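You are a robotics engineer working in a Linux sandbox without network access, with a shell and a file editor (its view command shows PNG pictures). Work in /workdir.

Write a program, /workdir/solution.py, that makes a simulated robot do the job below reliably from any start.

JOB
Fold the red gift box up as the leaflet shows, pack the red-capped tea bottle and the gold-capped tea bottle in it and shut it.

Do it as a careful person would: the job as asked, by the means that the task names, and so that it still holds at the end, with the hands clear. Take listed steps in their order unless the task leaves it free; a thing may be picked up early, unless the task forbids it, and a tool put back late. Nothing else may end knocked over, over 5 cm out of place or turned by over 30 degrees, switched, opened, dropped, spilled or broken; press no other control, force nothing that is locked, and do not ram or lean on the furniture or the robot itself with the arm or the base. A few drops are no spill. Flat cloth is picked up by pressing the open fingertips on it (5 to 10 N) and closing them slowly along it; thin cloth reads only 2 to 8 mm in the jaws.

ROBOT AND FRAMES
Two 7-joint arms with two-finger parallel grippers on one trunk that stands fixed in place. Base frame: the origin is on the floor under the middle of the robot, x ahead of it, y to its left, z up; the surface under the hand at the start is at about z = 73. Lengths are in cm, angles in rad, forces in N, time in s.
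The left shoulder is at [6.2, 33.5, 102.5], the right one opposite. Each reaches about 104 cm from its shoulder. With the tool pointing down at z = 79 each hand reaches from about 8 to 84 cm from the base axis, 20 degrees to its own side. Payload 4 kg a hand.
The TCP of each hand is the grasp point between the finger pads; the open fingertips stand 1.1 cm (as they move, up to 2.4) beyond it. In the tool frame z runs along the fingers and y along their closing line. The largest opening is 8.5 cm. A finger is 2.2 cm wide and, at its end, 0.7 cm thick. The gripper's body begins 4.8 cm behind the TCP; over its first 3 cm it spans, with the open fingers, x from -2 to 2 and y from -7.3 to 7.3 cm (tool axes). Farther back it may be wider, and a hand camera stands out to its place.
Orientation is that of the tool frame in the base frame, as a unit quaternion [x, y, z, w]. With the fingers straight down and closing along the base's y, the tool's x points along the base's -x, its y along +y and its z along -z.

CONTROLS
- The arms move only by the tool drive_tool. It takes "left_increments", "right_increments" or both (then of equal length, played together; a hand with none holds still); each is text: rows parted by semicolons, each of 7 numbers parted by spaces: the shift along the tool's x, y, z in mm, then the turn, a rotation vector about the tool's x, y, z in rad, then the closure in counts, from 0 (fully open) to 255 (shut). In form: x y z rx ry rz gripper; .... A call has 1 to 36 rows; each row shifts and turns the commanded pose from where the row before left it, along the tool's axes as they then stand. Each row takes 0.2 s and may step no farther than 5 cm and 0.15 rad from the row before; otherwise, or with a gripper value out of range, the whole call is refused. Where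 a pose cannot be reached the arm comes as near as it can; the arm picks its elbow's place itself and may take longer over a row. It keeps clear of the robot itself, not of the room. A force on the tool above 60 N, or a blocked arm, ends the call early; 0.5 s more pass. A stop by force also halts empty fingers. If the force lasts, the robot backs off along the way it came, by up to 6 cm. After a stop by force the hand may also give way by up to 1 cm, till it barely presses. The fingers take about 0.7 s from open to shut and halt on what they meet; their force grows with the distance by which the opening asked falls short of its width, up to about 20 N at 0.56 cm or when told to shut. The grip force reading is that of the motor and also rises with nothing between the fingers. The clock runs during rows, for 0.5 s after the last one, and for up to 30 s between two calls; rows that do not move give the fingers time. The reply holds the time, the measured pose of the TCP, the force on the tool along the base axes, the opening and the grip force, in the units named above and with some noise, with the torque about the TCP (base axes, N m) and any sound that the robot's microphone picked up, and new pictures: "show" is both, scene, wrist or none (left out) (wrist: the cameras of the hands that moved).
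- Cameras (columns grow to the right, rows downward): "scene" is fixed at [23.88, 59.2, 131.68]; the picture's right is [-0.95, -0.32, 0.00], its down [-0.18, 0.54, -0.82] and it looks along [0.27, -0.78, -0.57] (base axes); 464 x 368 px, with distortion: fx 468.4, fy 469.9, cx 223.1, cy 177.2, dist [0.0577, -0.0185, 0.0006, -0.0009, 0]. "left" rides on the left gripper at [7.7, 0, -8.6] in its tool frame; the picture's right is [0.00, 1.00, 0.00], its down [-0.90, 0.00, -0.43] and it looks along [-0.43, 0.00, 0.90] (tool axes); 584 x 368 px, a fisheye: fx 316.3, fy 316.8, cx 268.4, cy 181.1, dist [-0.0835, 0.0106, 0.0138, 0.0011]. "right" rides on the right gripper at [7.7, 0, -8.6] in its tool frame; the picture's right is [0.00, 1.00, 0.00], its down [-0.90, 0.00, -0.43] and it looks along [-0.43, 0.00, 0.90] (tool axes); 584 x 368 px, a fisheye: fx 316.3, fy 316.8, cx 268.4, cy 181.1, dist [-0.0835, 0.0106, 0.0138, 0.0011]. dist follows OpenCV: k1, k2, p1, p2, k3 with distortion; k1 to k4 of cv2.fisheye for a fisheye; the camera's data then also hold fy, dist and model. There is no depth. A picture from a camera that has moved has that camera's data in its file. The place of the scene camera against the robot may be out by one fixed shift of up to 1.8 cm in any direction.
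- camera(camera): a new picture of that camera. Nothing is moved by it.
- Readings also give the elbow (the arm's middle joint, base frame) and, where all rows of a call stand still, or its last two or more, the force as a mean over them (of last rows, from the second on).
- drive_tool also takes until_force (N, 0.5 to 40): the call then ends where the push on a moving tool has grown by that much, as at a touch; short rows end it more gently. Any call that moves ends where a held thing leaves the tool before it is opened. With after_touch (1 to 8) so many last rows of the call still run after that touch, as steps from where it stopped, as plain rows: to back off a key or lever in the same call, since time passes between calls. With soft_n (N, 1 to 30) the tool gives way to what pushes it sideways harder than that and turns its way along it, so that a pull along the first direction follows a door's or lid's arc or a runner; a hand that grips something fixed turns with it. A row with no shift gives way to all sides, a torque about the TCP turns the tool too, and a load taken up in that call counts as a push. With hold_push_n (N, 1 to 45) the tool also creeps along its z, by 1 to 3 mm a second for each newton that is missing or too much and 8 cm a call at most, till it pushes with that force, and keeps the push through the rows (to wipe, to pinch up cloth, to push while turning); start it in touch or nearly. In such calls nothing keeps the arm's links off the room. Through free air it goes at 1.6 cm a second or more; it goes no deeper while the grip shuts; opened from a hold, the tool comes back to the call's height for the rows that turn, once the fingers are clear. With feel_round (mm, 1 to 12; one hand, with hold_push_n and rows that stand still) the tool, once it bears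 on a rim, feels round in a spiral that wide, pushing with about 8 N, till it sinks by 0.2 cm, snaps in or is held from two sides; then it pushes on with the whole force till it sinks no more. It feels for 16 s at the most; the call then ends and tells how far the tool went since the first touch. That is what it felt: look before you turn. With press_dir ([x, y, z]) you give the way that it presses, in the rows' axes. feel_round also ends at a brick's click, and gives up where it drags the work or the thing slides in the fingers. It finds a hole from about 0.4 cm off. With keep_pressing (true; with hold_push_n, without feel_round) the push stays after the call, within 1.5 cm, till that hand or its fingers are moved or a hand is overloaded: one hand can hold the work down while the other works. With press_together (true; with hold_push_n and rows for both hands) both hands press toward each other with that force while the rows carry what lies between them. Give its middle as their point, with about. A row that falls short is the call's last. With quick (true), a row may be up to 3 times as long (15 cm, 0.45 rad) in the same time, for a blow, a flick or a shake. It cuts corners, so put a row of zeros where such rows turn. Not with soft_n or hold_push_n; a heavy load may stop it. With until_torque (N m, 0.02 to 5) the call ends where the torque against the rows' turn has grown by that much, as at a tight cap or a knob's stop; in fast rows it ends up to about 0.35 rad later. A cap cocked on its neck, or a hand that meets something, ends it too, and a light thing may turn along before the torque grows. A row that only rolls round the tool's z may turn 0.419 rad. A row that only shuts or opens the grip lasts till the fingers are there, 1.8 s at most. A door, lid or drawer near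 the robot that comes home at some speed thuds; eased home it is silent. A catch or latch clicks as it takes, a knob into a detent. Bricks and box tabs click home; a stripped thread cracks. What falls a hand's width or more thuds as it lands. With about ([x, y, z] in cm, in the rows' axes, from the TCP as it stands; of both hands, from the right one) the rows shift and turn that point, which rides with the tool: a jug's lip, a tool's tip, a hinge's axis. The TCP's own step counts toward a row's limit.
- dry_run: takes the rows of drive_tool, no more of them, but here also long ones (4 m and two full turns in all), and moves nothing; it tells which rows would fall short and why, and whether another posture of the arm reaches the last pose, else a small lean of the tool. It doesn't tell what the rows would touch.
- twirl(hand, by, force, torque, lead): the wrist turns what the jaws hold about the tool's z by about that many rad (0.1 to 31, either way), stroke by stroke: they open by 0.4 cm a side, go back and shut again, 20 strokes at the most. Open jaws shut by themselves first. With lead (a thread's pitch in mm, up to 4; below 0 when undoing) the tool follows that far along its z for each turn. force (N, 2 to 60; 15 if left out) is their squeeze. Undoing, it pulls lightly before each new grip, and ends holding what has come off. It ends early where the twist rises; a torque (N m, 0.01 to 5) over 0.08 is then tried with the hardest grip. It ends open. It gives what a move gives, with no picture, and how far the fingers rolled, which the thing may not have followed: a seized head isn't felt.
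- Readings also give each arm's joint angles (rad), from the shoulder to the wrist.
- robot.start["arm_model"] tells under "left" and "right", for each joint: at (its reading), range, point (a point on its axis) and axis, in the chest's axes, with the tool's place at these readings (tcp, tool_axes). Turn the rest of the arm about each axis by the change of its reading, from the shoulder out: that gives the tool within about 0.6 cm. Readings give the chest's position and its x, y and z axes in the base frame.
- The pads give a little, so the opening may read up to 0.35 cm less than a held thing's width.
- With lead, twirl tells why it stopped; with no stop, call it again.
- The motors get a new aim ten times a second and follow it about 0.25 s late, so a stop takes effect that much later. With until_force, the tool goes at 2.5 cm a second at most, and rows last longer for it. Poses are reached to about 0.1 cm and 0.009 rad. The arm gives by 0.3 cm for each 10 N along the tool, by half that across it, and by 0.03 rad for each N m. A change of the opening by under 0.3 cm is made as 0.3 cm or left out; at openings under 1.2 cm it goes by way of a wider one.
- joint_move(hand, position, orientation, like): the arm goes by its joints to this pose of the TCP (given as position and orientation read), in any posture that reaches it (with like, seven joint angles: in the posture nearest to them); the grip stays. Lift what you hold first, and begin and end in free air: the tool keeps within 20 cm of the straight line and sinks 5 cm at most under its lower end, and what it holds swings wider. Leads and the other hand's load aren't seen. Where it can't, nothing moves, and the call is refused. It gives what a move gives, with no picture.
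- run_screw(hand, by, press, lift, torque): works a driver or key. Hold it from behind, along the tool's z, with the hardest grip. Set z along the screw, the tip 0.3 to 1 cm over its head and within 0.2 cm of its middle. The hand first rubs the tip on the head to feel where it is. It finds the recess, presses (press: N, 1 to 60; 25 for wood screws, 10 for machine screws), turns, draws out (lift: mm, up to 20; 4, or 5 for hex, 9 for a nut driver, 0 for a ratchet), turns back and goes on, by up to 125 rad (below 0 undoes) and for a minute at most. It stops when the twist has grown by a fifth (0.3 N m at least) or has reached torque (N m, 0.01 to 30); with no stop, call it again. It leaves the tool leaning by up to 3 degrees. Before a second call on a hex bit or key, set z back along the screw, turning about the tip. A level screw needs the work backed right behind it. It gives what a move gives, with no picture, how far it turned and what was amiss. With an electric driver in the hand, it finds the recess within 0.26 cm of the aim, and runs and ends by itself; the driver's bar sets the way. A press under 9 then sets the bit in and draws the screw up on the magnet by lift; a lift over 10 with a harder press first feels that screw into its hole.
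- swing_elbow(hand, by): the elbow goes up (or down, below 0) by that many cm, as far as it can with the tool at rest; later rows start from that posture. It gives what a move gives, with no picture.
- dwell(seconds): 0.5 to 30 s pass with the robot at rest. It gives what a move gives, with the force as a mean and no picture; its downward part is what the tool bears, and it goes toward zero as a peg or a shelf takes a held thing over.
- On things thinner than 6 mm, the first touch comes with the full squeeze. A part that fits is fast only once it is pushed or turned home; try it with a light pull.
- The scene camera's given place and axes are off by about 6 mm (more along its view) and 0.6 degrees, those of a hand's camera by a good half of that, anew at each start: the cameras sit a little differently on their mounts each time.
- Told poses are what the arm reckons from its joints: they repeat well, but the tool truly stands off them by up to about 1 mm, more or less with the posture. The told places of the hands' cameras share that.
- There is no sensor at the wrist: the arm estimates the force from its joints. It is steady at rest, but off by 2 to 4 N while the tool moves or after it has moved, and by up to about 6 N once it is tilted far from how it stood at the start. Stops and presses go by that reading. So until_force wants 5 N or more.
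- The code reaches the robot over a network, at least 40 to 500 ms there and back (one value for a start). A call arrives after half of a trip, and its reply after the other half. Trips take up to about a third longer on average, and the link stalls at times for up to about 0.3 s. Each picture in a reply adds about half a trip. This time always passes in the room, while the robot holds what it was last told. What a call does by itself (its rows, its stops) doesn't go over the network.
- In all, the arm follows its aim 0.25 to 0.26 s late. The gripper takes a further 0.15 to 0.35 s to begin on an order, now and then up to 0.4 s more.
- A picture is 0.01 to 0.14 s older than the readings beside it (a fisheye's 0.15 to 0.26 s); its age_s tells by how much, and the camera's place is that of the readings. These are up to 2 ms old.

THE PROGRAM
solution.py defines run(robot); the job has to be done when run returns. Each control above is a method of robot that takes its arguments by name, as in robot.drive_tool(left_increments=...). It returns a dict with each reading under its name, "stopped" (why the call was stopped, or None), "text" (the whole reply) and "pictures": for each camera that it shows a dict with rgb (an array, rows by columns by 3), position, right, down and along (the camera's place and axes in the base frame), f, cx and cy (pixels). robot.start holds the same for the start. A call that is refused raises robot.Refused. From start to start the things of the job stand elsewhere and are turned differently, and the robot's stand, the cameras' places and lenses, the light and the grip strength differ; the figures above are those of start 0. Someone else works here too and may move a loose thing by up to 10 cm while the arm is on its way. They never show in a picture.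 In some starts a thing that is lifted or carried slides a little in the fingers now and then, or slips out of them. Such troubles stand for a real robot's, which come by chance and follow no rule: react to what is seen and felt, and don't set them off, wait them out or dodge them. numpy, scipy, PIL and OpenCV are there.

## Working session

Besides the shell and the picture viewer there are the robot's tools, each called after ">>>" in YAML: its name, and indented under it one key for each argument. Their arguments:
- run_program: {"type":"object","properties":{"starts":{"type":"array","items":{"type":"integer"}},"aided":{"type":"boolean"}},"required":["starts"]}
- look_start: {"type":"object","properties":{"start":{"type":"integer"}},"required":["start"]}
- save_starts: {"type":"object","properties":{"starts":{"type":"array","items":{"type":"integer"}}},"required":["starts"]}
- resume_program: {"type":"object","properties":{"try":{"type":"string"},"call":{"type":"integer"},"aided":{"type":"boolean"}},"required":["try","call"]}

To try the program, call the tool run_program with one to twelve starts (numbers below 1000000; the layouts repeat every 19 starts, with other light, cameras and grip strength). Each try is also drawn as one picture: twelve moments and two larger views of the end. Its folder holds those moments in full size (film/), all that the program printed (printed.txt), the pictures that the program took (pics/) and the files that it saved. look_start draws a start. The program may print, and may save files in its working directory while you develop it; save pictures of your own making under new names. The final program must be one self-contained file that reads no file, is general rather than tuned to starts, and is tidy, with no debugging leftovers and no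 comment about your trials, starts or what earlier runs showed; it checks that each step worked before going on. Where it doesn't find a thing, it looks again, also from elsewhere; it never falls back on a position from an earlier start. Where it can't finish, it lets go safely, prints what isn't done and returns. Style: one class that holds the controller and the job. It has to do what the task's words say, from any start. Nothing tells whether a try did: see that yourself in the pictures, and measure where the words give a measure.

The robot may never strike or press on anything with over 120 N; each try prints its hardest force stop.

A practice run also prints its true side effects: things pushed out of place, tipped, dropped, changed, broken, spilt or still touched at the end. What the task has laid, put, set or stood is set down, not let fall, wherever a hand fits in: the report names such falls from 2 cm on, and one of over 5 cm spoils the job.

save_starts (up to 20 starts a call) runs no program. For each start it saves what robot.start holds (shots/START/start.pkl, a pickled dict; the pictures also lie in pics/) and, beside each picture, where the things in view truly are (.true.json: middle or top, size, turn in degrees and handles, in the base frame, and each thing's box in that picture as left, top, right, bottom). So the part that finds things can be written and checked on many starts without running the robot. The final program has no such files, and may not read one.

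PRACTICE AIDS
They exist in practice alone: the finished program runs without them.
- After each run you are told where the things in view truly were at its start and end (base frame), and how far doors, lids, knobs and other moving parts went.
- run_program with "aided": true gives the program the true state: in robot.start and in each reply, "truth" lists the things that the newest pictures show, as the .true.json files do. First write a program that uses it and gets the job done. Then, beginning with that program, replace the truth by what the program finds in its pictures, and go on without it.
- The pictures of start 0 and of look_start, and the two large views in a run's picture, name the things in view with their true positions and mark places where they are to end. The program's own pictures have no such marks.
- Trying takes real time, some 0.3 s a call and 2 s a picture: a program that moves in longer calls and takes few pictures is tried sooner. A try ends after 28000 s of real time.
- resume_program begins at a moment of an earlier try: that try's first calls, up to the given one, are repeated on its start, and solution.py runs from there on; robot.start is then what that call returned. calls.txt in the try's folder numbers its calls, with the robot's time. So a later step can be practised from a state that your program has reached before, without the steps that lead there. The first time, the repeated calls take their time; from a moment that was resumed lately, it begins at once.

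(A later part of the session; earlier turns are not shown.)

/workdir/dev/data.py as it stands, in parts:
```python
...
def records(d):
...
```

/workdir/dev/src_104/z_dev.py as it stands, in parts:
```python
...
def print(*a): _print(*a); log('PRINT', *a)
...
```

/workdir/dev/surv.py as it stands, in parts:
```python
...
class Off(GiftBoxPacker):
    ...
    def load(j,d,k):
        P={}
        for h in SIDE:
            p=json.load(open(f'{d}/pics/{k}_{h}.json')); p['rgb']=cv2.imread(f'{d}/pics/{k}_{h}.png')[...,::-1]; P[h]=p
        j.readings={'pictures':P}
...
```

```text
truly, at the start (base frame, cm): red gift box middle [41.5, 5.1, 73.1], turned -87.0 degrees; red-capped tea bottle middle [52.2, 29.6, 80.3], turned 90.0 degrees; red gift box inside top [41.9, 5.2, 73.3], turned -87.0 degrees; gold-capped tea bottle middle [59.8, -26.5, 80.3], turned 177.0 degrees; red bottle cap middle [52.2, 29.6, 87.2], turned 90.0 degrees; yellow lane tag middle [45.5, -72.7, 75.7], turned -90.0 degrees; tag rack middle [45.5, -81.5, 73.9], turned -90.0 degrees; red gift box left inner wall middle [40.5, 25.4, 73.1], turned to 0.0 degrees (shut 90.0, open 0.0); red gift box left wall top middle [40.7, 21.8, 73.1], turned to 0.0 degrees (shut 90.0, open 0.0); red gift box left back ear middle [50.8, 17.9, 73.1], turned to 0.0 degrees (shut 90.0, open 0.0); red gift box left outer wall middle [40.9, 18.1, 73.1], turned to 0.0 degrees (shut 90.0, open 0.0); red gift box left lid wing middle [61.0, 17.1, 73.1], turned to 0.0 degrees (shut 90.0, open 0.0); red gift box left front ear middle [31.0, 17.0, 73.1], turned to -0.0 degrees (shut 90.0, open 0.0); red gift box back wall middle [51.5, 5.6, 73.1], turned to -0.0 degrees (shut 90.0, open 0.0); red gift box lid middle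 [61.4, 6.1, 73.1], turned to -0.0 degrees (shut 90.0, open 0.0); red gift box front wall middle [31.5, 4.7, 73.1], turned to 0.0 degrees (shut 90.0, open 0.0)
truly, at the end (base frame, cm): red gift box left wall top middle [51.5, 9.2, 79.9], turned to 86.5 degrees (shut 90.0, open 0.0); red gift box right wall top middle [51.2, -9.4, 79.9], turned to 89.3 degrees (shut 90.0, open 0.0); red gift box left lid wing middle [51.4, 8.5, 77.1], turned to 89.1 degrees (shut 90.0, open 0.0); red gift box left outer wall middle [51.5, 9.6, 76.5], turned to 89.6 degrees (shut 90.0, open 0.0); red gift box left inner wall middle [51.5, 8.9, 76.6], turned to 92.9 degrees (shut 90.0, open 0.0); red gift box right lid wing middle [51.2, -8.6, 77.1], turned to 89.1 degrees (shut 90.0, open 0.0); red gift box right outer wall middle [51.2, -9.7, 76.5], turned to 89.6 degrees (shut 90.0, open 0.0); red gift box right inner wall middle [51.2, -9.0, 76.6], turned to 90.1 degrees (shut 90.0, open 0.0); red gift box lid middle [51.4, -0.1, 79.6], turned to 90.9 degrees (shut 90.0, open 0.0); red gift box front wall middle [44.6, 0.0, 76.5], turned to 89.2 degrees (shut 90.0, open 0.0); red gift box back wall middle [58.0, -0.2, 76.5], turned to 91.1 degrees (shut 90.0, open 0.0); gift box leaflet middle [84.5, 0.9, 86.3], turned -91.0 degrees
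truly, parts that move: red gift box left inner wall turns from 90 (shut) to 0 (open) degrees: 0 at the start, 0 to 152.9 on the way, 92.9 at the end; red gift box left wall top turns from 90 (shut) to 0 (open) degrees: 0 at the start, 0 to 87.8 on the way, 86.5 at the end; red gift box left back ear turns from 90 (shut) to 0 (open) degrees: 0 at the start, -0.5 to 149.6 on the way, 89.6 at the end; red gift box left outer wall turns from 90 (shut) to 0 (open) degrees: 0 at the start, 0 to 90.5 on the way, 89.6 at the end; red gift box left lid wing turns from 90 (shut) to 0 (open) degrees: 0 at the start, 0 to 145.8 on the way, 89.1 at the end; red gift box left front ear turns from 90 (shut) to 0 (open) degrees: -0 at the start, -0 to 151.3 on the way, 89.6 at the end; red gift box back wall turns from 90 (shut) to 0 (open) degrees: -0 at the start, -0 to 134.6 on the way, 91.1 at the end; red gift box lid turns from 90 (shut) to 0 (open) degrees: -0 at the start, -107.6 to 90.9 on the way, 90.9 at the end
The box is folded up, packed with both bottles and shut.

start 1020: the program ran to its end; ended at 1145 s after 488 calls; force stops 0; side effects: none; picture: runs/104_start1020/film.png
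truly, at the start (base frame, cm): red gift box middle [51.6, -1.8, 73.1], turned -124.0 degrees; red-capped tea bottle middle [73.8, 23.2, 80.3], turned -74.0 degrees; red gift box inside top [51.9, -2.0, 73.3], turned -124.0 degrees; gold-capped tea bottle middle [68.3, -30.6, 80.3], turned 96.0 degrees; red tasting sign middle [47.0, 57.0, 77.4], turned -90.0 degrees; tap collar middle [41.8, 65.0, 74.5], turned -90.0 degrees; tap button middle [41.5, 58.7, 74.8], turned -90.0 degrees; drying board middle [44.0, 65.5, 74.2], turned -90.0 degrees; tap plunger middle [41.8, 76.5, 76.7], turned -90.0 degrees; yellow lane tag middle [55.5, -77.7, 75.7], turned -90.0 degrees; ice tube middle [56.0, 56.5, 76.3], turned -90.0 degrees; tag rack middle [55.5, -86.5, 73.9], turned -90.0 degrees; dispenser lid middle [63.5, 71.5, 74.6], turned -90.0 degrees; ice tube cap middle [64.5, 56.5, 73.8], turned -90.0 degrees
truly, at the end (base frame, cm): red gift box left wall top middle [51.3, 8.8, 79.8], turned to 90.4 degrees (shut 90.0, open 0.0); red gift box right wall top middle [51.1, -9.8, 79.9], turned to 90.2 degrees (shut 90.0, open 0.0); red gift box left lid wing middle [51.3, 8.0, 77.1], turned to 89.5 degrees (shut 90.0, open 0.0); red gift box left outer wall middle [51.3, 9.2, 76.5], turned to 89.6 degrees (shut 90.0, open 0.0); red gift box left inner wall middle [51.3, 8.5, 76.5], turned to 88.9 degrees (shut 90.0, open 0.0); red gift box right lid wing middle [51.1, -9.0, 77.1], turned to 89.1 degrees (shut 90.0, open 0.0); red gift box right outer wall middle [51.1, -10.1, 76.5], turned to 89.6 degrees (shut 90.0, open 0.0); red gift box right inner wall middle [51.1, -9.4, 76.5], turned to 89.2 degrees (shut 90.0, open 0.0); red gift box lid middle [51.2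, -0.5, 79.6], turned to 90.9 degrees (shut 90.0, open 0.0); red gift box front wall middle [44.5, -0.4, 76.5], turned to 89.2 degrees (shut 90.0, open 0.0); red gift box back wall middle [57.8, -0.5, 76.5], turned to 91.1 degrees (shut 90.0, open 0.0)
truly, parts that move: red gift box left front ear turns from 90 (shut) to 0 (open) degrees: -0 at the start, -0.4 to 150.5 on the way, 89.6 at the end; red gift box front wall turns from 90 (shut) to 0 (open) degrees: 0 at the start, 0 to 134.4 on the way, 89.2 at the end; red gift box left outer wall turns from 90 (shut) to 0 (open) degrees: 0 at the start, 0 to 90.5 on the way, 89.6 at the end; red gift box left wall top turns from 90 (shut) to 0 (open) degrees: 0 at the start, 0 to 91.9 on the way, 90.4 at the end; red gift box left inner wall turns from 90 (shut) to 0 (open) degrees: 0 at the start, 0 to 154.6 on the way, 88.9 at the end; red gift box right front ear turns from 90 (shut) to 0 (open) degrees: -0 at the start, -0.4 to 148.8 on the way, 89.6 at the end; red gift box left back ear turns from 90 (shut) to 0 (open) degrees: 0 at the start, -0.5 to 151.9 on the way, 89.6 at the end; red gift box right back ear turns from 90 (shut) to 0 (open) degrees: 0 at the start, -0.6 to 146.9 on the way, 89.6 at the end
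The box is folded up, packed with both bottles and shut.

start 1021: the program ran to its end; ended at 1237 s after 459 calls; force stops 0; side effects: none; picture: runs/104_start1021/film.png
truly, at the start (base frame, cm): red gift box middle [49.0, 5.0, 73.1], turned 148.0 degrees; red-capped tea bottle middle [53.8, 32.3, 80.3], turned -15.0 degrees; red gift box inside top [48.8, 4.6, 73.3], turned 148.0 degrees; gold-capped tea bottle middle [36.7, -30.5, 80.3], turned -108.0 degrees; red bottle cap middle [53.8, 32.3, 87.2], turned -15.0 degrees; gold bottle cap middle [36.7, -30.5, 87.2], turned -108.0 degrees; red gift box left lid wing middle [47.6, -17.9, 73.1], turned to 0.0 degrees (shut 90.0, open 0.0); red gift box lid middle [38.3, -11.9, 73.1], turned to 0.0 degrees (shut 90.0, open 0.0); red gift box right front ear middle [44.0, 20.0, 73.1], turned to -0.0 degrees (shut 90.0, open 0.0); red gift box back wall middle [43.6, -3.5, 73.1], turned to -0.0 degrees (shut 90.0, open 0.0); red gift box left back ear middle [54.1, -10.0, 73.1], turned to 0.0 degrees (shut 90.0, open 0.0); red gift box front wall middle [54.4, 13.4, 73.1], turned to 0.0 degrees (shut 90.0, open 0.0); red gift box tuck flap middle [33.2, -19.9, 73.1], turned to -0.0 degrees (shut 90.0, open 0.0); red gift box right outer wall middle [38.1, 12.0, 73.1], turned to 0.0 degrees (shut 90.0, open 0.0); red gift box right lid wing middle [29.0, -6.0, 73.1], turned to 0.0 degrees (shut 90.0, open 0.0); red gift box right wall top middle [35.0, 13.9, 73.1], turned to 0.0 degrees (shut 90.0, open 0.0)
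truly, at the end (base frame, cm): red gift box middle [50.8, 0.0, 73.1], turned -93.0 degrees; red gift box left wall top middle [51.3, 9.3, 79.9], turned to 87.1 degrees (shut 90.0, open 0.0); red gift box right wall top middle [50.3, -9.3, 79.9], turned to 88.1 degrees (shut 90.0, open 0.0); red gift box left lid wing middle [51.3, 8.5, 77.1], turned to 89.1 degrees (shut 90.0, open 0.0); red gift box left outer wall middle [51.3, 9.7, 76.5], turned to 89.6 degrees (shut 90.0, open 0.0); red gift box left inner wall middle [51.3, 8.9, 76.6], turned to 92.3 degrees (shut 90.0, open 0.0); red gift box right lid wing middle [50.3, -8.5, 77.1], turned to 89.1 degrees (shut 90.0, open 0.0); red gift box right outer wall middle [50.3, -9.6, 76.5], turned to 89.6 degrees (shut 90.0, open 0.0); red gift box right inner wall middle [50.3, -8.9, 76.6], turned to 91.3 degrees (shut 90.0, open 0.0); red gift box lid middle [50.8, 0.0, 79.6], turned to 90.9 degrees (shut 90.0, open 0.0); red gift box front wall middle [44.1, 0.4, 76.5], turned to 89.2 degrees (shut 90.0, open 0.0); red gift box back wall middle [57.4, -0.3, 76.5], turned to 91.1 degrees (shut 90.0, open 0.0); gift box leaflet middle [84.1, 0.0, 86.3], turned -90.0 degrees
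truly, parts that move: red gift box left lid wing turns from 90 (shut) to 0 (open) degrees: 0 at the start, 0 to 145.8 on the way, 89.1 at the end; red gift box lid turns from 90 (shut) to 0 (open) degrees: 0 at the start, -108.4 to 90.9 on the way, 90.9 at the end; red gift box right front ear turns from 90 (shut) to 0 (open) degrees: -0 at the start, -3.8 to 149.6 on the way, 89.6 at the end; red gift box back wall turns from 90 (shut) to 0 (open) degrees: -0 at the start, -0 to 134.1 on the way, 91.1 at the end; red gift box left back ear turns from 90 (shut) to 0 (open) degrees: 0 at the start, 0 to 147.8 on the way, 89.6 at the end; red gift box front wall turns from 90 (shut) to 0 (open) degrees: 0 at the start, 0 to 136.6 on the way, 89.2 at the end; red gift box tuck flap turns from 90 (shut) to 0 (open) degrees: -0 at the start, -0 to 142.3 on the way, 88.8 at the end; red gift box right outer wall turns from 90 (shut) to 0 (open) degrees: 0 at the start, 0 to 90.5 on the way, 89.6 at the end
The box is folded up, packed with both bottles and shut.

start 1022: the program ran to its end; ended at 1103 s after 458 calls; force stops 0; side effects: none; picture: runs/104_start1022/film.png
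truly, at the start (base frame, cm): red gift box middle [49.3, -1.0, 73.1], turned -120.0 degrees; red-capped tea bottle middle [52.1, 32.2, 80.3], turned 71.0 degrees; red gift box inside top [49.7, -1.2, 73.3], turned -120.0 degrees; gold-capped tea bottle middle [56.5, -32.2, 80.3], turned 78.0 degrees; gold bottle cap middle [56.5, -32.2, 87.2], turned 78.0 degrees; red bottle cap middle [52.1, 32.2, 87.2], turned 71.0 degrees; red gift box right back ear middle [51.7, -16.7, 73.1], turned to 0.0 degrees (shut 90.0, open 0.0); red gift box left front ear middle [47.0, 14.6, 73.1], turned to -0.0 degrees (shut 90.0, open 0.0); red gift box left wall top middle [57.8, 13.4, 73.1], turned to 0.0 degrees (shut 90.0, open 0.0); red gift box left outer wall middle [55.9, 10.2, 73.1], turned to 0.0 degrees (shut 90.0, open 0.0); red gift box left inner wall middle [59.6, 16.5, 73.1], turned to 0.0 degrees (shut 90.0, open 0.0); red gift box right inner wall middle [39.1, -18.6, 73.1], turned to 0.0 degrees (shut 90.0, open 0.0); red gift box right wall top middle [40.9, -15.4, 73.1], turned to 0.0 degrees (shut 90.0, open 0.0); red gift box right lid wing middle [61.1, -20.7, 73.1], turned to 0.0 degrees (shut 90.0, open 0.0); red gift box right outer wall middle [42.8, -12.2, 73.1], turned to 0.0 degrees (shut 90.0, open 0.0); red gift box front wall middle [40.7, 4.0, 73.1], turned to 0.0 degrees (shut 90.0, open 0.0)
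truly, at the end (base frame, cm): red gift box left wall top middle [51.4, 9.4, 79.9], turned to 86.3 degrees (shut 90.0, open 0.0); red gift box right wall top middle [50.9, -9.3, 79.9], turned to 86.6 degrees (shut 90.0, open 0.0); red gift box left lid wing middle [51.4, 8.6, 77.1], turned to 89.1 degrees (shut 90.0, open 0.0); red gift box left outer wall middle [51.4, 9.7, 76.5], turned to 89.6 degrees (shut 90.0, open 0.0); red gift box left inner wall middle [51.4, 9.0, 76.6], turned to 93.1 degrees (shut 90.0, open 0.0); red gift box right lid wing middle [50.9, -8.5, 77.1], turned to 89.1 degrees (shut 90.0, open 0.0); red gift box right outer wall middle [50.9, -9.6, 76.5], turned to 89.6 degrees (shut 90.0, open 0.0); red gift box right inner wall middle [50.9, -8.9, 76.6], turned to 92.7 degrees (shut 90.0, open 0.0); red gift box lid middle [51.2, 0.1, 79.6], turned to 90.9 degrees (shut 90.0, open 0.0); red gift box front wall middle [44.4, 0.2, 76.5], turned to 89.2 degrees (shut 90.0, open 0.0); red gift box back wall middle [57.8, -0.1, 76.5], turned to 91.1 degrees (shut 90.0, open 0.0)
truly, parts that move: red gift box right back ear turns from 90 (shut) to 0 (open) degrees: 0 at the start, -0.5 to 144.9 on the way, 89.6 at the end; red gift box left front ear turns from 90 (shut) to 0 (open) degrees: -0 at the start, -1.3 to 151.2 on the way, 89.6 at the end; red gift box left wall top turns from 90 (shut) to 0 (open) degrees: 0 at the start, 0 to 87.6 on the way, 86.3 at the end; red gift box left outer wall turns from 90 (shut) to 0 (open) degrees: 0 at the start, 0 to 90.5 on the way, 89.6 at the end; red gift box left inner wall turns from 90 (shut) to 0 (open) degrees: 0 at the start, 0 to 150.9 on the way, 93.1 at the end; red gift box right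 inner wall turns from 90 (shut) to 0 (open) degrees: 0 at the start, 0 to 153.5 on the way, 92.7 at the end; red gift box right wall top turns from 90 (shut) to 0 (open) degrees: 0 at the start, 0 to 87.7 on the way, 86.6 at the end; red gift box right lid wing turns from 90 (shut) to 0 (open) degrees: 0 at the start, 0 to 145.8 on the way, 89.1 at the end
The box is folded up, packed with both bottles and shut.

start 1023: the program ran to its end; ended at 1125 s after 458 calls; force stops 0; side effects: none; picture: runs/104_start1023/film.png
truly, at the start (base frame, cm): red gift box middle [40.5, -5.6, 73.1], turned -78.0 degrees; red-capped tea bottle middle [35.8, 27.6, 80.3], turned 14.0 degrees; red gift box inside top [40.9, -5.5, 73.3], turned -78.0 degrees; gold-capped tea bottle middle [52.8, -43.7, 80.3], turned 90.0 degrees; gold bottle cap middle [52.8, -43.7, 87.2], turned 90.0 degrees; red bottle cap middle [35.8, 27.6, 87.2], turned 14.0 degrees; red gift box left back ear middle [47.7, 8.5, 73.1], turned to 0.0 degrees (shut 90.0, open 0.0); red gift box left lid wing middle [57.9, 9.3, 73.1], turned to 0.0 degrees (shut 90.0, open 0.0); red gift box right inner wall middle [44.7, -25.5, 73.1], turned to 0.0 degrees (shut 90.0, open 0.0); red gift box right wall top middle [43.9, -22.0, 73.1], turned to 0.0 degrees (shut 90.0, open 0.0); red gift box left inner wall middle [36.4, 14.3, 73.1], turned to 0.0 degrees (shut 90.0, open 0.0); red gift box right outer wall middle [43.2, -18.3, 73.1], turned to 0.0 degrees (shut 90.0, open 0.0); red gift box left wall top middle [37.1, 10.7, 73.1], turned to 0.0 degrees (shut 90.0, open 0.0); red gift box left outer wall middle [37.9, 7.1, 73.1], turned to 0.0 degrees (shut 90.0, open 0.0);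 red gift box right back ear middle [52.8, -15.7, 73.1], turned to 0.0 degrees (shut 90.0, open 0.0); red gift box right front ear middle [33.3, -19.7, 73.1], turned to -0.0 degrees (shut 90.0, open 0.0)
truly, at the end (base frame, cm): red gift box left wall top middle [51.6, 8.9, 79.9], turned to 86.1 degrees (shut 90.0, open 0.0); red gift box right wall top middle [51.2, -9.7, 79.9], turned to 86.5 degrees (shut 90.0, open 0.0); red gift box left lid wing middle [51.6, 8.1, 77.1], turned to 89.1 degrees (shut 90.0, open 0.0); red gift box left outer wall middle [51.6, 9.2, 76.5], turned to 89.6 degrees (shut 90.0, open 0.0); red gift box left inner wall middle [51.6, 8.5, 76.6], turned to 93.3 degrees (shut 90.0, open 0.0); red gift box right lid wing middle [51.2, -9.0, 77.1], turned to 89.1 degrees (shut 90.0, open 0.0); red gift box right outer wall middle [51.2, -10.1, 76.5], turned to 89.6 degrees (shut 90.0, open 0.0); red gift box right inner wall middle [51.2, -9.4, 76.6], turned to 92.9 degrees (shut 90.0, open 0.0); red gift box lid middle [51.5, -0.4, 79.6], turned to 90.9 degrees (shut 90.0, open 0.0); red gift box front wall middle [44.7, -0.3, 76.5], turned to 89.2 degrees (shut 90.0, open 0.0); red gift box back wall middle [58.1, -0.6, 76.5], turned to 91.1 degrees (shut 90.0, open 0.0); gift box leaflet middle [84.3, -6.4, 86.3], turned -89.0 degrees
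truly, parts that move: red gift box left back ear turns from 90 (shut) to 0 (open) degrees: 0 at the start, 0 to 151.9 on the way, 89.6 at the end; red gift box left lid wing turns from 90 (shut) to 0 (open) degrees: 0 at the start, 0 to 146.5 on the way, 89.1 at the end; red gift box right inner wall turns from 90 (shut) to 0 (open) degrees: 0 at the start, 0 to 154.6 on the way, 92.9 at the end; red gift box right wall top turns from 90 (shut) to 0 (open) degrees: 0 at the start, 0 to 87.6 on the way, 86.5 at the end; red gift box left inner wall turns from 90 (shut) to 0 (open) degrees: 0 at the start, 0 to 154.7 on the way, 93.3 at the end; red gift box right outer wall turns from 90 (shut) to 0 (open) degrees: 0 at the start, -0.1 to 90.5 on the way, 89.6 at the end; red gift box left wall top turns from 90 (shut) to 0 (open) degrees: 0 at the start, 0 to 87.4 on the way, 86.1 at the end; red gift box left outer wall turns from 90 (shut) to 0 (open) degrees: 0 at the start, 0 to 90.5 on the way, 89.6 at the end
The box is folded up, packed with both bottles and shut.

start 1024: the program ran to its end; ended at 1106 s after 458 calls; force stops 0; side effects: none; picture: runs/104_start1024/film.png
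truly, at the start (base frame, cm): red gift box middle [42.8, -6.0, 73.1], turned -62.0 degrees; red-capped tea bottle middle [42.8, 32.6, 80.3], turned -109.0 degrees; red gift box inside top [43.2, -5.8, 73.3], turned -62.0 degrees; gold-capped tea bottle middle [54.8, -36.3, 80.3], turned 125.0 degrees; gold bottle cap middle [54.8, -36.3, 87.2], turned 125.0 degrees; red gift box right inner wall middle [52.4, -23.9, 73.1], turned to 0.0 degrees (shut 90.0, open 0.0); red gift box right wall top middle [50.7, -20.7, 73.1], turned to 0.0 degrees (shut 90.0, open 0.0); red gift box right outer wall middle [49.0, -17.5, 73.1], turned to 0.0 degrees (shut 90.0, open 0.0); red gift box right back ear middle [57.4, -12.2, 73.1], turned to 0.0 degrees (shut 90.0, open 0.0); red bottle cap middle [42.8, 32.6, 87.2], turned -109.0 degrees; red gift box right front ear middle [39.9, -21.6, 73.1], turned to -0.0 degrees (shut 90.0, open 0.0); red gift box right lid wing middle [65.7, -6.3, 73.1], turned to 0.0 degrees (shut 90.0, open 0.0); red gift box left back ear middle [45.8, 9.5, 73.1], turned to 0.0 degrees (shut 90.0, open 0.0); red gift box back wall middle [51.7, -1.3, 73.1], turned to -0.0 degrees (shut 90.0, open 0.0); red gift box left outer wall middle [36.7, 5.4, 73.1], turned to 0.0 degrees (shut 90.0, open 0.0); red gift box left wall top middle [34.9, 8.7, 73.1], turned to 0.0 degrees (shut 90.0, open 0.0)
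truly, at the end (base frame, cm): red gift box left wall top middle [51.6, 8.7, 79.8], turned to 93.0 degrees (shut 90.0, open 0.0); red gift box right wall top middle [50.4, -9.9, 79.9], turned to 85.9 degrees (shut 90.0, open 0.0); red gift box left lid wing middle [51.5, 8.0, 77.1], turned to 89.1 degrees (shut 90.0, open 0.0); red gift box left outer wall middle [51.6, 9.1, 76.5], turned to 89.6 degrees (shut 90.0, open 0.0); red gift box left inner wall middle [51.5, 8.4, 76.5], turned to 86.4 degrees (shut 90.0, open 0.0); red gift box right lid wing middle [50.5, -9.1, 77.1], turned to 89.1 degrees (shut 90.0, open 0.0); red gift box right outer wall middle [50.4, -10.2, 76.5], turned to 89.6 degrees (shut 90.0, open 0.0); red gift box right inner wall middle [50.5, -9.5, 76.6], turned to 93.4 degrees (shut 90.0, open 0.0); red gift box lid middle [51.0, -0.6, 79.6], turned to 90.9 degrees (shut 90.0, open 0.0); red gift box front wall middle [44.3, -0.2, 76.5], turned to 89.2 degrees (shut 90.0, open 0.0); red gift box back wall middle [57.6, -1.0, 76.5], turned to 91.1 degrees (shut 90.0, open 0.0)
truly, parts that move: red gift box right inner wall turns from 90 (shut) to 0 (open) degrees: 0 at the start, 0 to 154.6 on the way, 93.4 at the end; red gift box right wall top turns from 90 (shut) to 0 (open) degrees: 0 at the start, 0 to 87.4 on the way, 85.9 at the end; red gift box right outer wall turns from 90 (shut) to 0 (open) degrees: 0 at the start, 0 to 90.5 on the way, 89.6 at the end; red gift box right back ear turns from 90 (shut) to 0 (open) degrees: 0 at the start, -0.4 to 146.6 on the way, 89.6 at the end; red gift box right front ear turns from 90 (shut) to 0 (open) degrees: -0 at the start, -0.2 to 148.4 on the way, 89.6 at the end; red gift box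 right lid wing turns from 90 (shut) to 0 (open) degrees: 0 at the start, -2.9 to 147.7 on the way, 89.1 at the end; red gift box left back ear turns from 90 (shut) to 0 (open) degrees: 0 at the start, -0.4 to 151.2 on the way, 89.6 at the end; red gift box back wall turns from 90 (shut) to 0 (open) degrees: -0 at the start, -0 to 134.4 on the way, 91.1 at the end
The box is folded up, packed with both bottles and shut.
```

```bash
cd /workdir; cmp solution.py dev/final_v2.py && echo same; python3 - <<'E'
import cv2,glob,numpy as np
tiles=[]
for d in sorted(glob.glob('runs/104_*')):
    fs=sorted(glob.glob(d+'/pics/*_left.png'))
    a=cv2.imread(fs[-5])[40:240,170:380]; b=cv2.imread(fs[-1])[40:240,170:380]
    t=np.hstack([a,b]).copy(); cv2.putText(t,d[-4:],(3,16),0,.6,(255,255,255),2); tiles.append(t)
cv2.imwrite('/tmp/a.png',np.vstack([np.hstack(tiles[i:i+3]) for i in range(0,12,3)]))
E
```

```text
same
```

View /tmp/a.png

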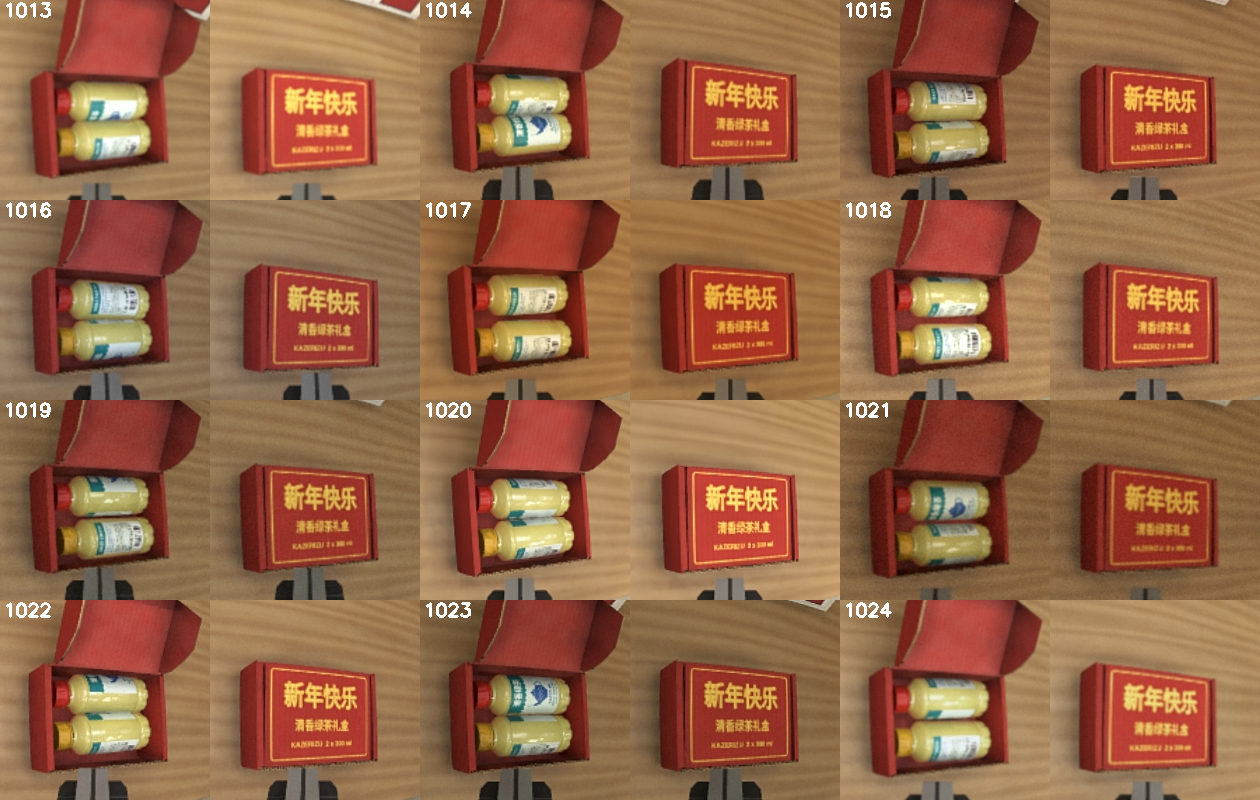

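View /workdir/runs/104_start1015/film.png

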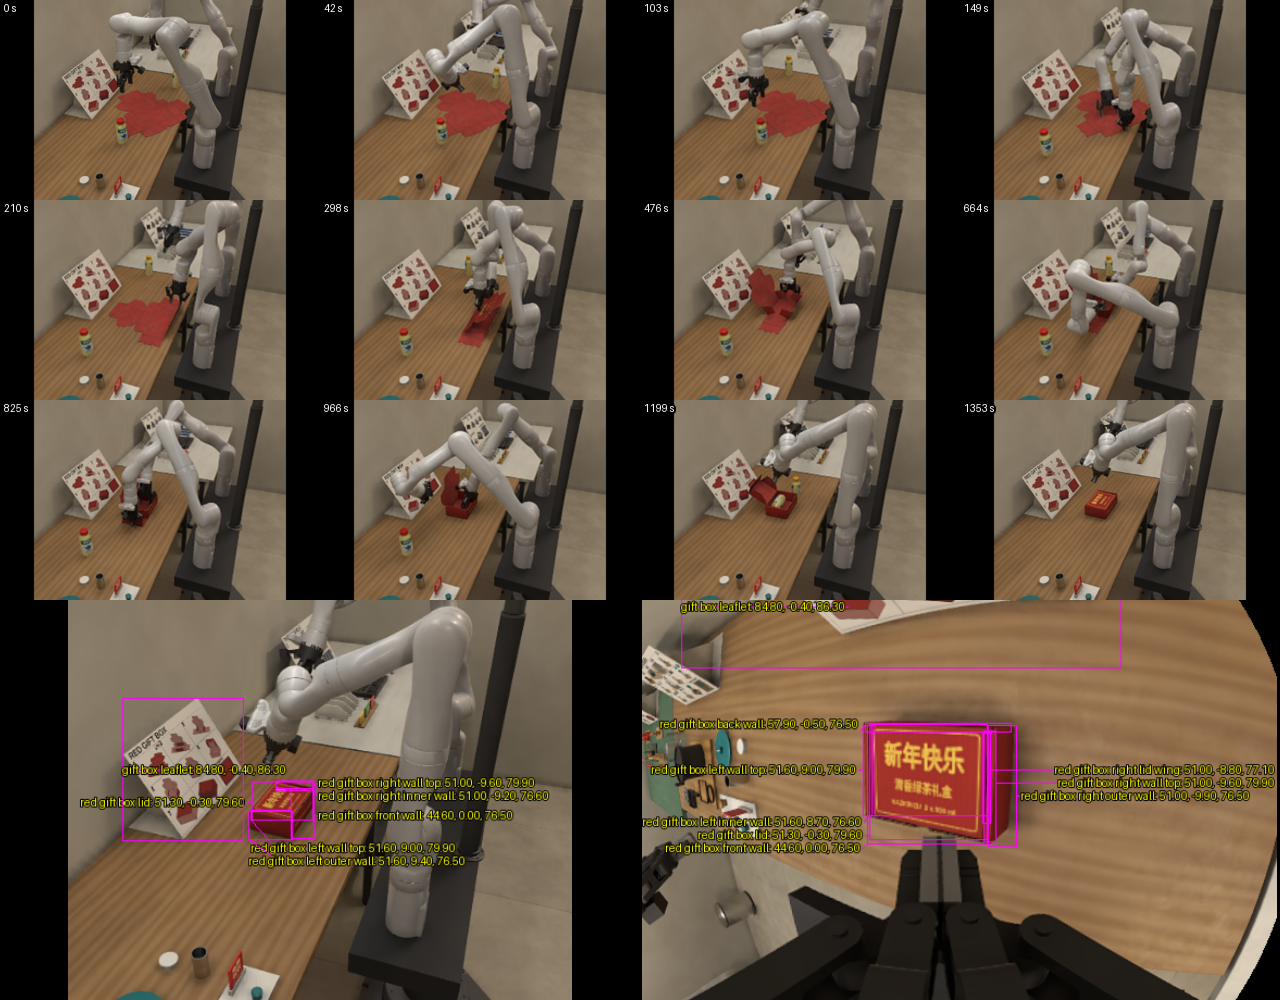

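```bash
cd /workdir; python3 - <<'E'
import sys,glob,pickle,re,numpy as np
sys.path.insert(0,'dev')
from lay import things
import json
S={}
for f in glob.glob('shots/*/pics/*.true.json'):
    for t in json.load(open(f))['things']:
        if t['name']=='gift box leaflet': S[int(f.split('/')[1])%19]=t
for n in sorted(S): print(n,S[n]['centre'],S[n]['yaw'],S[n].get('size'),end='; ')
print()
for d in sorted(glob.glob('runs/08[6-9]_*')+glob.glob('runs/090_*')+glob.glob('runs/097_*')):
    try: R=pickle.load(open(d+'/records.pkl','rb'))
    except: continue
    L=open(d+'/log.txt').read(); last=None; out=[]
    for r in R:
        t=r['true'].get('gift box leaflet')
        if not t: continue
        p=np.array([*t['centre'][:2],t['yaw']/5])
        if last is None or np.abs(p-last).max()>.15:
            prev=[m[1] for m in re.findall(r'\[(\d+) \d+s\] (\w+)',L) if int(m[0])<=r['n'] and m[1] not in('take','rise','straighten')]
            out.append('%d %s %s %s'%(r['n'],prev[-2:],t['centre'][:2],t['yaw'])); last=p
    if len(out)>1: print(d,out)
E
```

```text
(no output)
```

```bash
cd /workdir; grep -l "leaflet" shots/*/pics/*.true.json | wc -l; grep -h -o '"name": "[^"]*leaf[^"]*"' shots/*/pics/*.true.json | sort | uniq -c; python3 - <<'E'
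import cv2,glob,numpy as np
tiles=[]
for d in sorted(glob.glob('runs/104_*'))+['runs/091_start1007','runs/091_start1008','runs/091_start1006']:
    fs=sorted(glob.glob(d+'/film/*'))
    if d.endswith('1013'): print([f.split('/')[-1] for f in fs])
E
```

```text
0
['00_0s.png', '01_42s.png', '02_83s.png', '03_126s.png', '04_178s.png', '05_249s.png', '06_400s.png', '07_560s.png', '08_737s.png', '09_868s.png', '10_1018s.png', '11_1145s.png']
```

```bash
cd /workdir; python3 - <<'E'
import cv2,glob,json,numpy as np
for d,c in (('104_start1013',(84.1,-10)),('104_start1015',(84.8,-.4)),('104_start1019',(84.5,.9)),('104_start1021',(84.1,0)),('104_start1023',(84.3,-6.4)),('104_start1024',(84.1,-5)),('091_start1007',(79.1,0)),('090_start12',(84.1,0)),('104_start1014',(89.1,0)),('104_start1016',(89.1,0))):
    p=json.load(open(f'runs/{d}/pics/000_scene.json')); A=np.array([p[a] for a in('right','down','along')])
    P=np.array([[c[0],c[1]+y,86.3+z] for y in(-14,14) for z in(-7,7)])-p['position']; P=P@A.T; px=P[:,:2]/P[:,2:]*p['f']+[p['cx'],p['cy']]
    fs=sorted(glob.glob(f'runs/{d}/film/*')); a=cv2.imread(fs[0],0); k=a.shape[1]/464
    m=cv2.fillConvexPoly(np.zeros_like(a),cv2.convexHull((px*k).astype(np.int32)),255)
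    pts=cv2.goodFeaturesToTrack(a,60,.03,3,mask=m)
    if pts is None: print(d,'none'); continue
    out=[]
    for f in fs[1:]:
        q,st,er=cv2.calcOpticalFlowPyrLK(a,cv2.imread(f,0),pts,None,winSize=(11,11),maxLevel=1); ok=(st[:,0]>0)&(er[:,0]<14)
        out.append('%s:%s'%(f.split('_')[-1][:-4],'%.1f'%np.median(np.linalg.norm((q-pts)[ok,0],axis=1)) if ok.sum()>5 else '-'))
    print(d,len(pts),*out)
E
```

```text
104_start1013 60 42s:0.3 83s:0.2 126s:0.3 178s:0.3 249s:0.3 400s:0.2 560s:0.2 737s:0.2 868s:0.3 1018s:0.2 1145s:0.1
104_start1015 17 42s:0.2 103s:0.2 149s:0.2 210s:0.2 298s:0.2 476s:0.2 664s:0.2 825s:0.2 966s:0.3 1199s:0.2 1353s:0.0
104_start1019 29 45s:0.1 87s:0.2 124s:0.1 178s:0.1 256s:0.1 404s:0.1 563s:0.2 737s:0.1 867s:0.1 1016s:0.2 1183s:0.1
104_start1021 37 50s:0.2 94s:0.2 152s:0.2 221s:0.2 308s:0.2 427s:- 591s:0.2 770s:0.2 950s:0.2 1112s:0.1 1237s:0.0
104_start1023 25 42s:0.2 82s:0.1 120s:0.2 180s:0.2 258s:0.2 367s:0.1 512s:0.1 706s:0.2 825s:0.1 970s:0.2 1125s:0.1
104_start1024 41 42s:0.2 83s:0.2 123s:0.3 179s:0.3 263s:0.3 367s:0.3 508s:0.2 703s:0.2 824s:0.3 964s:0.3 1106s:0.1
091_start1007 56 45s:- 78s:9.1 137s:- 197s:- 278s:- 391s:- 543s:- 716s:- 891s:- 1042s:- 1178s:-
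090_start12 54 51s:0.2 99s:0.3 141s:0.3 198s:0.3 283s:0.3 446s:0.2 618s:0.2 763s:0.3 894s:0.3 1101s:0.2 1227s:0.2
104_start1014 36 41s:- 90s:0.3 143s:0.1 200s:0.1 282s:0.1 401s:0.1 560s:0.1 731s:0.1 907s:0.1 1060s:0.3 1187s:0.1
104_start1016 21 46s:0.2 88s:0.3 145s:0.3 205s:0.2 295s:0.3 414s:0.7 576s:0.2 751s:0.3 932s:0.3 1090s:0.3 1221s:0.0
```

>>> run_program:
  starts: [1025,1026,1027,1028,1029,1030,1031,1045,1046,1047,1048,1049]

```text
start 1025: the program ran to its end; ended at 1237 s after 470 calls; force stops 0; side effects: none; picture: runs/105_start1025/film.png
truly, at the start (base frame, cm): red gift box middle [43.7, 0.8, 73.1], turned -102.0 degrees; red-capped tea bottle middle [46.2, 36.8, 80.3], turned 89.0 degrees; red gift box inside top [44.1, 0.7, 73.3], turned -102.0 degrees; gold-capped tea bottle middle [38.7, -36.0, 80.3], turned 55.0 degrees; red bottle cap middle [46.2, 36.8, 87.2], turned 89.0 degrees; gold bottle cap middle [38.7, -36.0, 87.2], turned 55.0 degrees; red gift box left inner wall middle [47.8, 20.7, 73.1], turned to 0.0 degrees (shut 90.0, open 0.0); red gift box left wall top middle [47.1, 17.1, 73.1], turned to 0.0 degrees (shut 90.0, open 0.0); red gift box left outer wall middle [46.3, 13.5, 73.1], turned to 0.0 degrees (shut 90.0, open 0.0); red gift box left back ear middle [55.9, 10.8, 73.1], turned to 0.0 degrees (shut 90.0, open 0.0); red gift box right back ear middle [50.9, -13.3, 73.1], turned to 0.0 degrees (shut 90.0, open 0.0); red gift box right inner wall middle [39.6, -19.1, 73.1], turned to 0.0 degrees (shut 90.0, open 0.0); red gift box left front ear middle [36.5, 14.8, 73.1], turned to -0.0 degrees (shut 90.0, open 0.0); red gift box right wall top middle [40.3, -15.6, 73.1], turned to 0.0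 degrees (shut 90.0, open 0.0); red gift box right outer wall middle [41.1, -12.0, 73.1], turned to 0.0 degrees (shut 90.0, open 0.0); red gift box right lid wing middle [61.1, -14.1, 73.1], turned to 0.0 degrees (shut 90.0, open 0.0)
truly, at the end (base frame, cm): red gift box left wall top middle [51.0, 9.1, 79.9], turned to 86.9 degrees (shut 90.0, open 0.0); red gift box right wall top middle [50.6, -9.5, 79.9], turned to 90.3 degrees (shut 90.0, open 0.0); red gift box left lid wing middle [51.0, 8.3, 77.1], turned to 89.1 degrees (shut 90.0, open 0.0); red gift box left outer wall middle [51.0, 9.5, 76.5], turned to 89.6 degrees (shut 90.0, open 0.0); red gift box left inner wall middle [51.0, 8.7, 76.6], turned to 92.4 degrees (shut 90.0, open 0.0); red gift box right lid wing middle [50.6, -8.7, 77.1], turned to 89.1 degrees (shut 90.0, open 0.0); red gift box right outer wall middle [50.6, -9.8, 76.5], turned to 89.6 degrees (shut 90.0, open 0.0); red gift box right inner wall middle [50.7, -9.1, 76.5], turned to 89.1 degrees (shut 90.0, open 0.0); red gift box lid middle [50.9, -0.2, 79.6], turned to 90.9 degrees (shut 90.0, open 0.0); red gift box front wall middle [44.1, -0.1, 76.5], turned to 89.2 degrees (shut 90.0, open 0.0); red gift box back wall middle [57.5, -0.3, 76.5], turned to 91.1 degrees (shut 90.0, open 0.0); gift box leaflet middle [88.9, -12.0, 86.3], turned -92.0 degrees
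truly, parts that move: red gift box left inner wall turns from 90 (shut) to 0 (open) degrees: 0 at the start, 0 to 154.6 on the way, 92.4 at the end; red gift box left wall top turns from 90 (shut) to 0 (open) degrees: 0 at the start, 0 to 88.2 on the way, 86.9 at the end; red gift box left outer wall turns from 90 (shut) to 0 (open) degrees: 0 at the start, 0 to 90.5 on the way, 89.6 at the end; red gift box left back ear turns from 90 (shut) to 0 (open) degrees: 0 at the start, -0.1 to 148.4 on the way, 89.6 at the end; red gift box right back ear turns from 90 (shut) to 0 (open) degrees: 0 at the start, -0.2 to 146.9 on the way, 89.6 at the end; red gift box right inner wall turns from 90 (shut) to 0 (open) degrees: 0 at the start, 0 to 154.6 on the way, 89.1 at the end; red gift box left front ear turns from 90 (shut) to 0 (open) degrees: -0 at the start, -0 to 151.1 on the way, 89.6 at the end; red gift box right wall top turns from 90 (shut) to 0 (open) degrees: 0 at the start, 0 to 92 on the way, 90.3 at the end
The box is folded up, packed with both bottles and shut.

start 1026: the program ran to its end; ended at 1146 s after 475 calls; force stops 0; side effects: none; picture: runs/105_start1026/film.png
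truly, at the start (base frame, cm): red gift box middle [31.9, -11.8, 73.1], turned -88.0 degrees; red-capped tea bottle middle [47.5, 17.4, 80.3], turned -165.0 degrees; red gift box inside top [32.3, -11.8, 73.3], turned -88.0 degrees; gold-capped tea bottle middle [58.3, -36.5, 80.3], turned 162.0 degrees; red bottle cap middle [47.5, 17.4, 87.2], turned -165.0 degrees; gold bottle cap middle [58.3, -36.5, 87.2], turned 162.0 degrees; red gift box left lid wing middle [51.6, 0.0, 73.1], turned to 0.0 degrees (shut 90.0, open 0.0); red gift box left back ear middle [41.4, 0.9, 73.1], turned to 0.0 degrees (shut 90.0, open 0.0); red gift box left inner wall middle [31.1, 8.5, 73.1], turned to 0.0 degrees (shut 90.0, open 0.0); red gift box lid middle [51.8, -11.1, 73.1], turned to -0.0 degrees (shut 90.0, open 0.0); red gift box left wall top middle [31.3, 4.9, 73.1], turned to 0.0 degrees (shut 90.0, open 0.0); red gift box tuck flap middle [61.4, -10.7, 73.1], turned to -0.0 degrees (shut 90.0, open 0.0); red gift box left outer wall middle [31.4, 1.2, 73.1], turned to 0.0 degrees (shut 90.0, open 0.0); gift box leaflet middle [78.9, -8.3, 86.3], turned -88.0 degrees; red gift box back wall middle [42.0, -11.4, 73.1], turned to -0.0 degrees (shut 90.0, open 0.0); red gift box right inner wall middle [32.7, -32.1, 73.1], turned to 0.0 degrees (shut 90.0, open 0.0)
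truly, at the end (base frame, cm): red gift box left wall top middle [50.6, 9.2, 79.9], turned to 86.7 degrees (shut 90.0, open 0.0); red gift box right wall top middle [50.3, -9.4, 79.9], turned to 88.2 degrees (shut 90.0, open 0.0); red gift box left lid wing middle [50.6, 8.5, 77.1], turned to 89.1 degrees (shut 90.0, open 0.0); red gift box left outer wall middle [50.6, 9.6, 76.5], turned to 89.6 degrees (shut 90.0, open 0.0); red gift box left inner wall middle [50.6, 8.9, 76.6], turned to 92.7 degrees (shut 90.0, open 0.0); red gift box right lid wing middle [50.3, -8.6, 77.1], turned to 89.1 degrees (shut 90.0, open 0.0); red gift box right outer wall middle [50.3, -9.7, 76.5], turned to 89.6 degrees (shut 90.0, open 0.0); red gift box right inner wall middle [50.3, -9.0, 76.6], turned to 91.2 degrees (shut 90.0, open 0.0); red gift box lid middle [50.5, -0.1, 79.6], turned to 90.9 degrees (shut 90.0, open 0.0); red gift box front wall middle [43.7, 0.0, 76.5], turned to 89.3 degrees (shut 90.0, open 0.0); red gift box back wall middle [57.1, -0.2, 76.5], turned to 91.1 degrees (shut 90.0, open 0.0); gift box leaflet middle [78.9, -8.3, 86.3], turned -88.0 degrees
truly, parts that move: red gift box left lid wing turns from 90 (shut) to 0 (open) degrees: 0 at the start, 0 to 144.1 on the way, 89.1 at the end; red gift box left back ear turns from 90 (shut) to 0 (open) degrees: 0 at the start, -0.2 to 150.3 on the way, 89.6 at the end; red gift box left inner wall turns from 90 (shut) to 0 (open) degrees: 0 at the start, 0 to 154.6 on the way, 92.7 at the end; red gift box lid turns from 90 (shut) to 0 (open) degrees: -0 at the start, -107.7 to 90.9 on the way, 90.9 at the end; red gift box left wall top turns from 90 (shut) to 0 (open) degrees: 0 at the start, 0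 to 88.1 on the way, 86.7 at the end; red gift box tuck flap turns from 90 (shut) to 0 (open) degrees: -0 at the start, -0 to 141.7 on the way, 88.7 at the end; red gift box left outer wall turns from 90 (shut) to 0 (open) degrees: 0 at the start, 0 to 90.5 on the way, 89.6 at the end; red gift box back wall turns from 90 (shut) to 0 (open) degrees: -0 at the start, -0 to 134.3 on the way, 91.1 at the end
The box is folded up, packed with both bottles and shut.

start 1027: the program ran to its end; ended at 1287 s after 478 calls; force stops 0; side effects: none; picture: runs/105_start1027/film.png
truly, at the start (base frame, cm): red gift box middle [48.9, 3.2, 73.1], turned -178.0 degrees; red-capped tea bottle middle [57.6, 35.8, 80.3], turned 145.0 degrees; red gift box inside top [48.9, 2.8, 73.3], turned -178.0 degrees; gold-capped tea bottle middle [52.3, -40.4, 80.3], turned 162.0 degrees; red tasting sign middle [37.0, 62.0, 77.4], turned -90.0 degrees; gold bottle cap middle [52.3, -40.4, 87.2], turned 162.0 degrees; ice tube middle [46.0, 61.5, 76.3], turned -90.0 degrees; tap button middle [31.5, 63.7, 74.8], turned -90.0 degrees; tap collar middle [31.8, 70.0, 74.5], turned -90.0 degrees; red gift box lid middle [49.6, -16.7, 73.1], turned to 0.0 degrees (shut 90.0, open 0.0); drying board middle [34.0, 70.5, 74.2], turned -90.0 degrees; red gift box tuck flap middle [49.9, -26.3, 73.1], turned to -0.0 degrees (shut 90.0, open 0.0); red gift box left lid wing middle [60.6, -16.5, 73.1], turned to 0.0 degrees (shut 90.0, open 0.0); red gift box right lid wing middle [38.6, -17.2, 73.1], turned to 0.0 degrees (shut 90.0, open 0.0); red gift box back wall middle [49.2, -6.9, 73.1], turned to -0.0 degrees (shut 90.0, open 0.0); tap plunger middle [31.8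, 81.5, 76.7], turned -90.0 degrees
truly, at the end (base frame, cm): red gift box left wall top middle [51.1, 9.0, 79.9], turned to 85.6 degrees (shut 90.0, open 0.0); red gift box right wall top middle [50.8, -9.6, 79.8], turned to 91.3 degrees (shut 90.0, open 0.0); red gift box left lid wing middle [51.1, 8.2, 77.1], turned to 89.1 degrees (shut 90.0, open 0.0); red gift box left outer wall middle [51.1, 9.3, 76.5], turned to 89.6 degrees (shut 90.0, open 0.0); red gift box right lid wing middle [50.8, -8.9, 77.1], turned to 89.1 degrees (shut 90.0, open 0.0); red gift box left inner wall middle [51.1, 8.6, 76.6], turned to 93.8 degrees (shut 90.0, open 0.0); red gift box right outer wall middle [50.8, -10.0, 76.5], turned to 89.6 degrees (shut 90.0, open 0.0); red gift box right inner wall middle [50.8, -9.3, 76.5], turned to 88.1 degrees (shut 90.0, open 0.0); red gift box lid middle [51.0, -0.3, 79.6], turned to 90.9 degrees (shut 90.0, open 0.0); red gift box front wall middle [44.2, -0.2, 76.5], turned to 89.3 degrees (shut 90.0, open 0.0); red gift box back wall middle [57.6, -0.4, 76.5], turned to 91.1 degrees (shut 90.0, open 0.0); gift box leaflet middle [84.1, 0.0, 86.3], turned -90.0 degrees
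truly, parts that move: red gift box lid turns from 90 (shut) to 0 (open) degrees: 0 at the start, -108.2 to 91 on the way, 90.9 at the end; red gift box tuck flap turns from 90 (shut) to 0 (open) degrees: -0 at the start, -0 to 142.4 on the way, 88.7 at the end; red gift box left lid wing turns from 90 (shut) to 0 (open) degrees: 0 at the start, 0 to 147 on the way, 89.1 at the end; red gift box right lid wing turns from 90 (shut) to 0 (open) degrees: 0 at the start, -3.1 to 148.3 on the way, 89.1 at the end; red gift box back wall turns from 90 (shut) to 0 (open) degrees: -0 at the start, -0 to 134.5 on the way, 91.1 at the end; red gift box front wall turns from 90 (shut) to 0 (open) degrees: 0 at the start, 0 to 136.3 on the way, 89.3 at the end; red gift box right front ear turns from 90 (shut) to 0 (open) degrees: -0 at the start, -3.4 to 149.2 on the way, 89.6 at the end; red gift box left back ear turns from 90 (shut) to 0 (open) degrees: 0 at the start, -0.5 to 149 on the way, 89.6 at the end
The box is folded up, packed with both bottles and shut.

start 1028: the program ran to its end; ended at 1215 s after 494 calls; force stops 0; side effects: none; picture: runs/105_start1028/film.png
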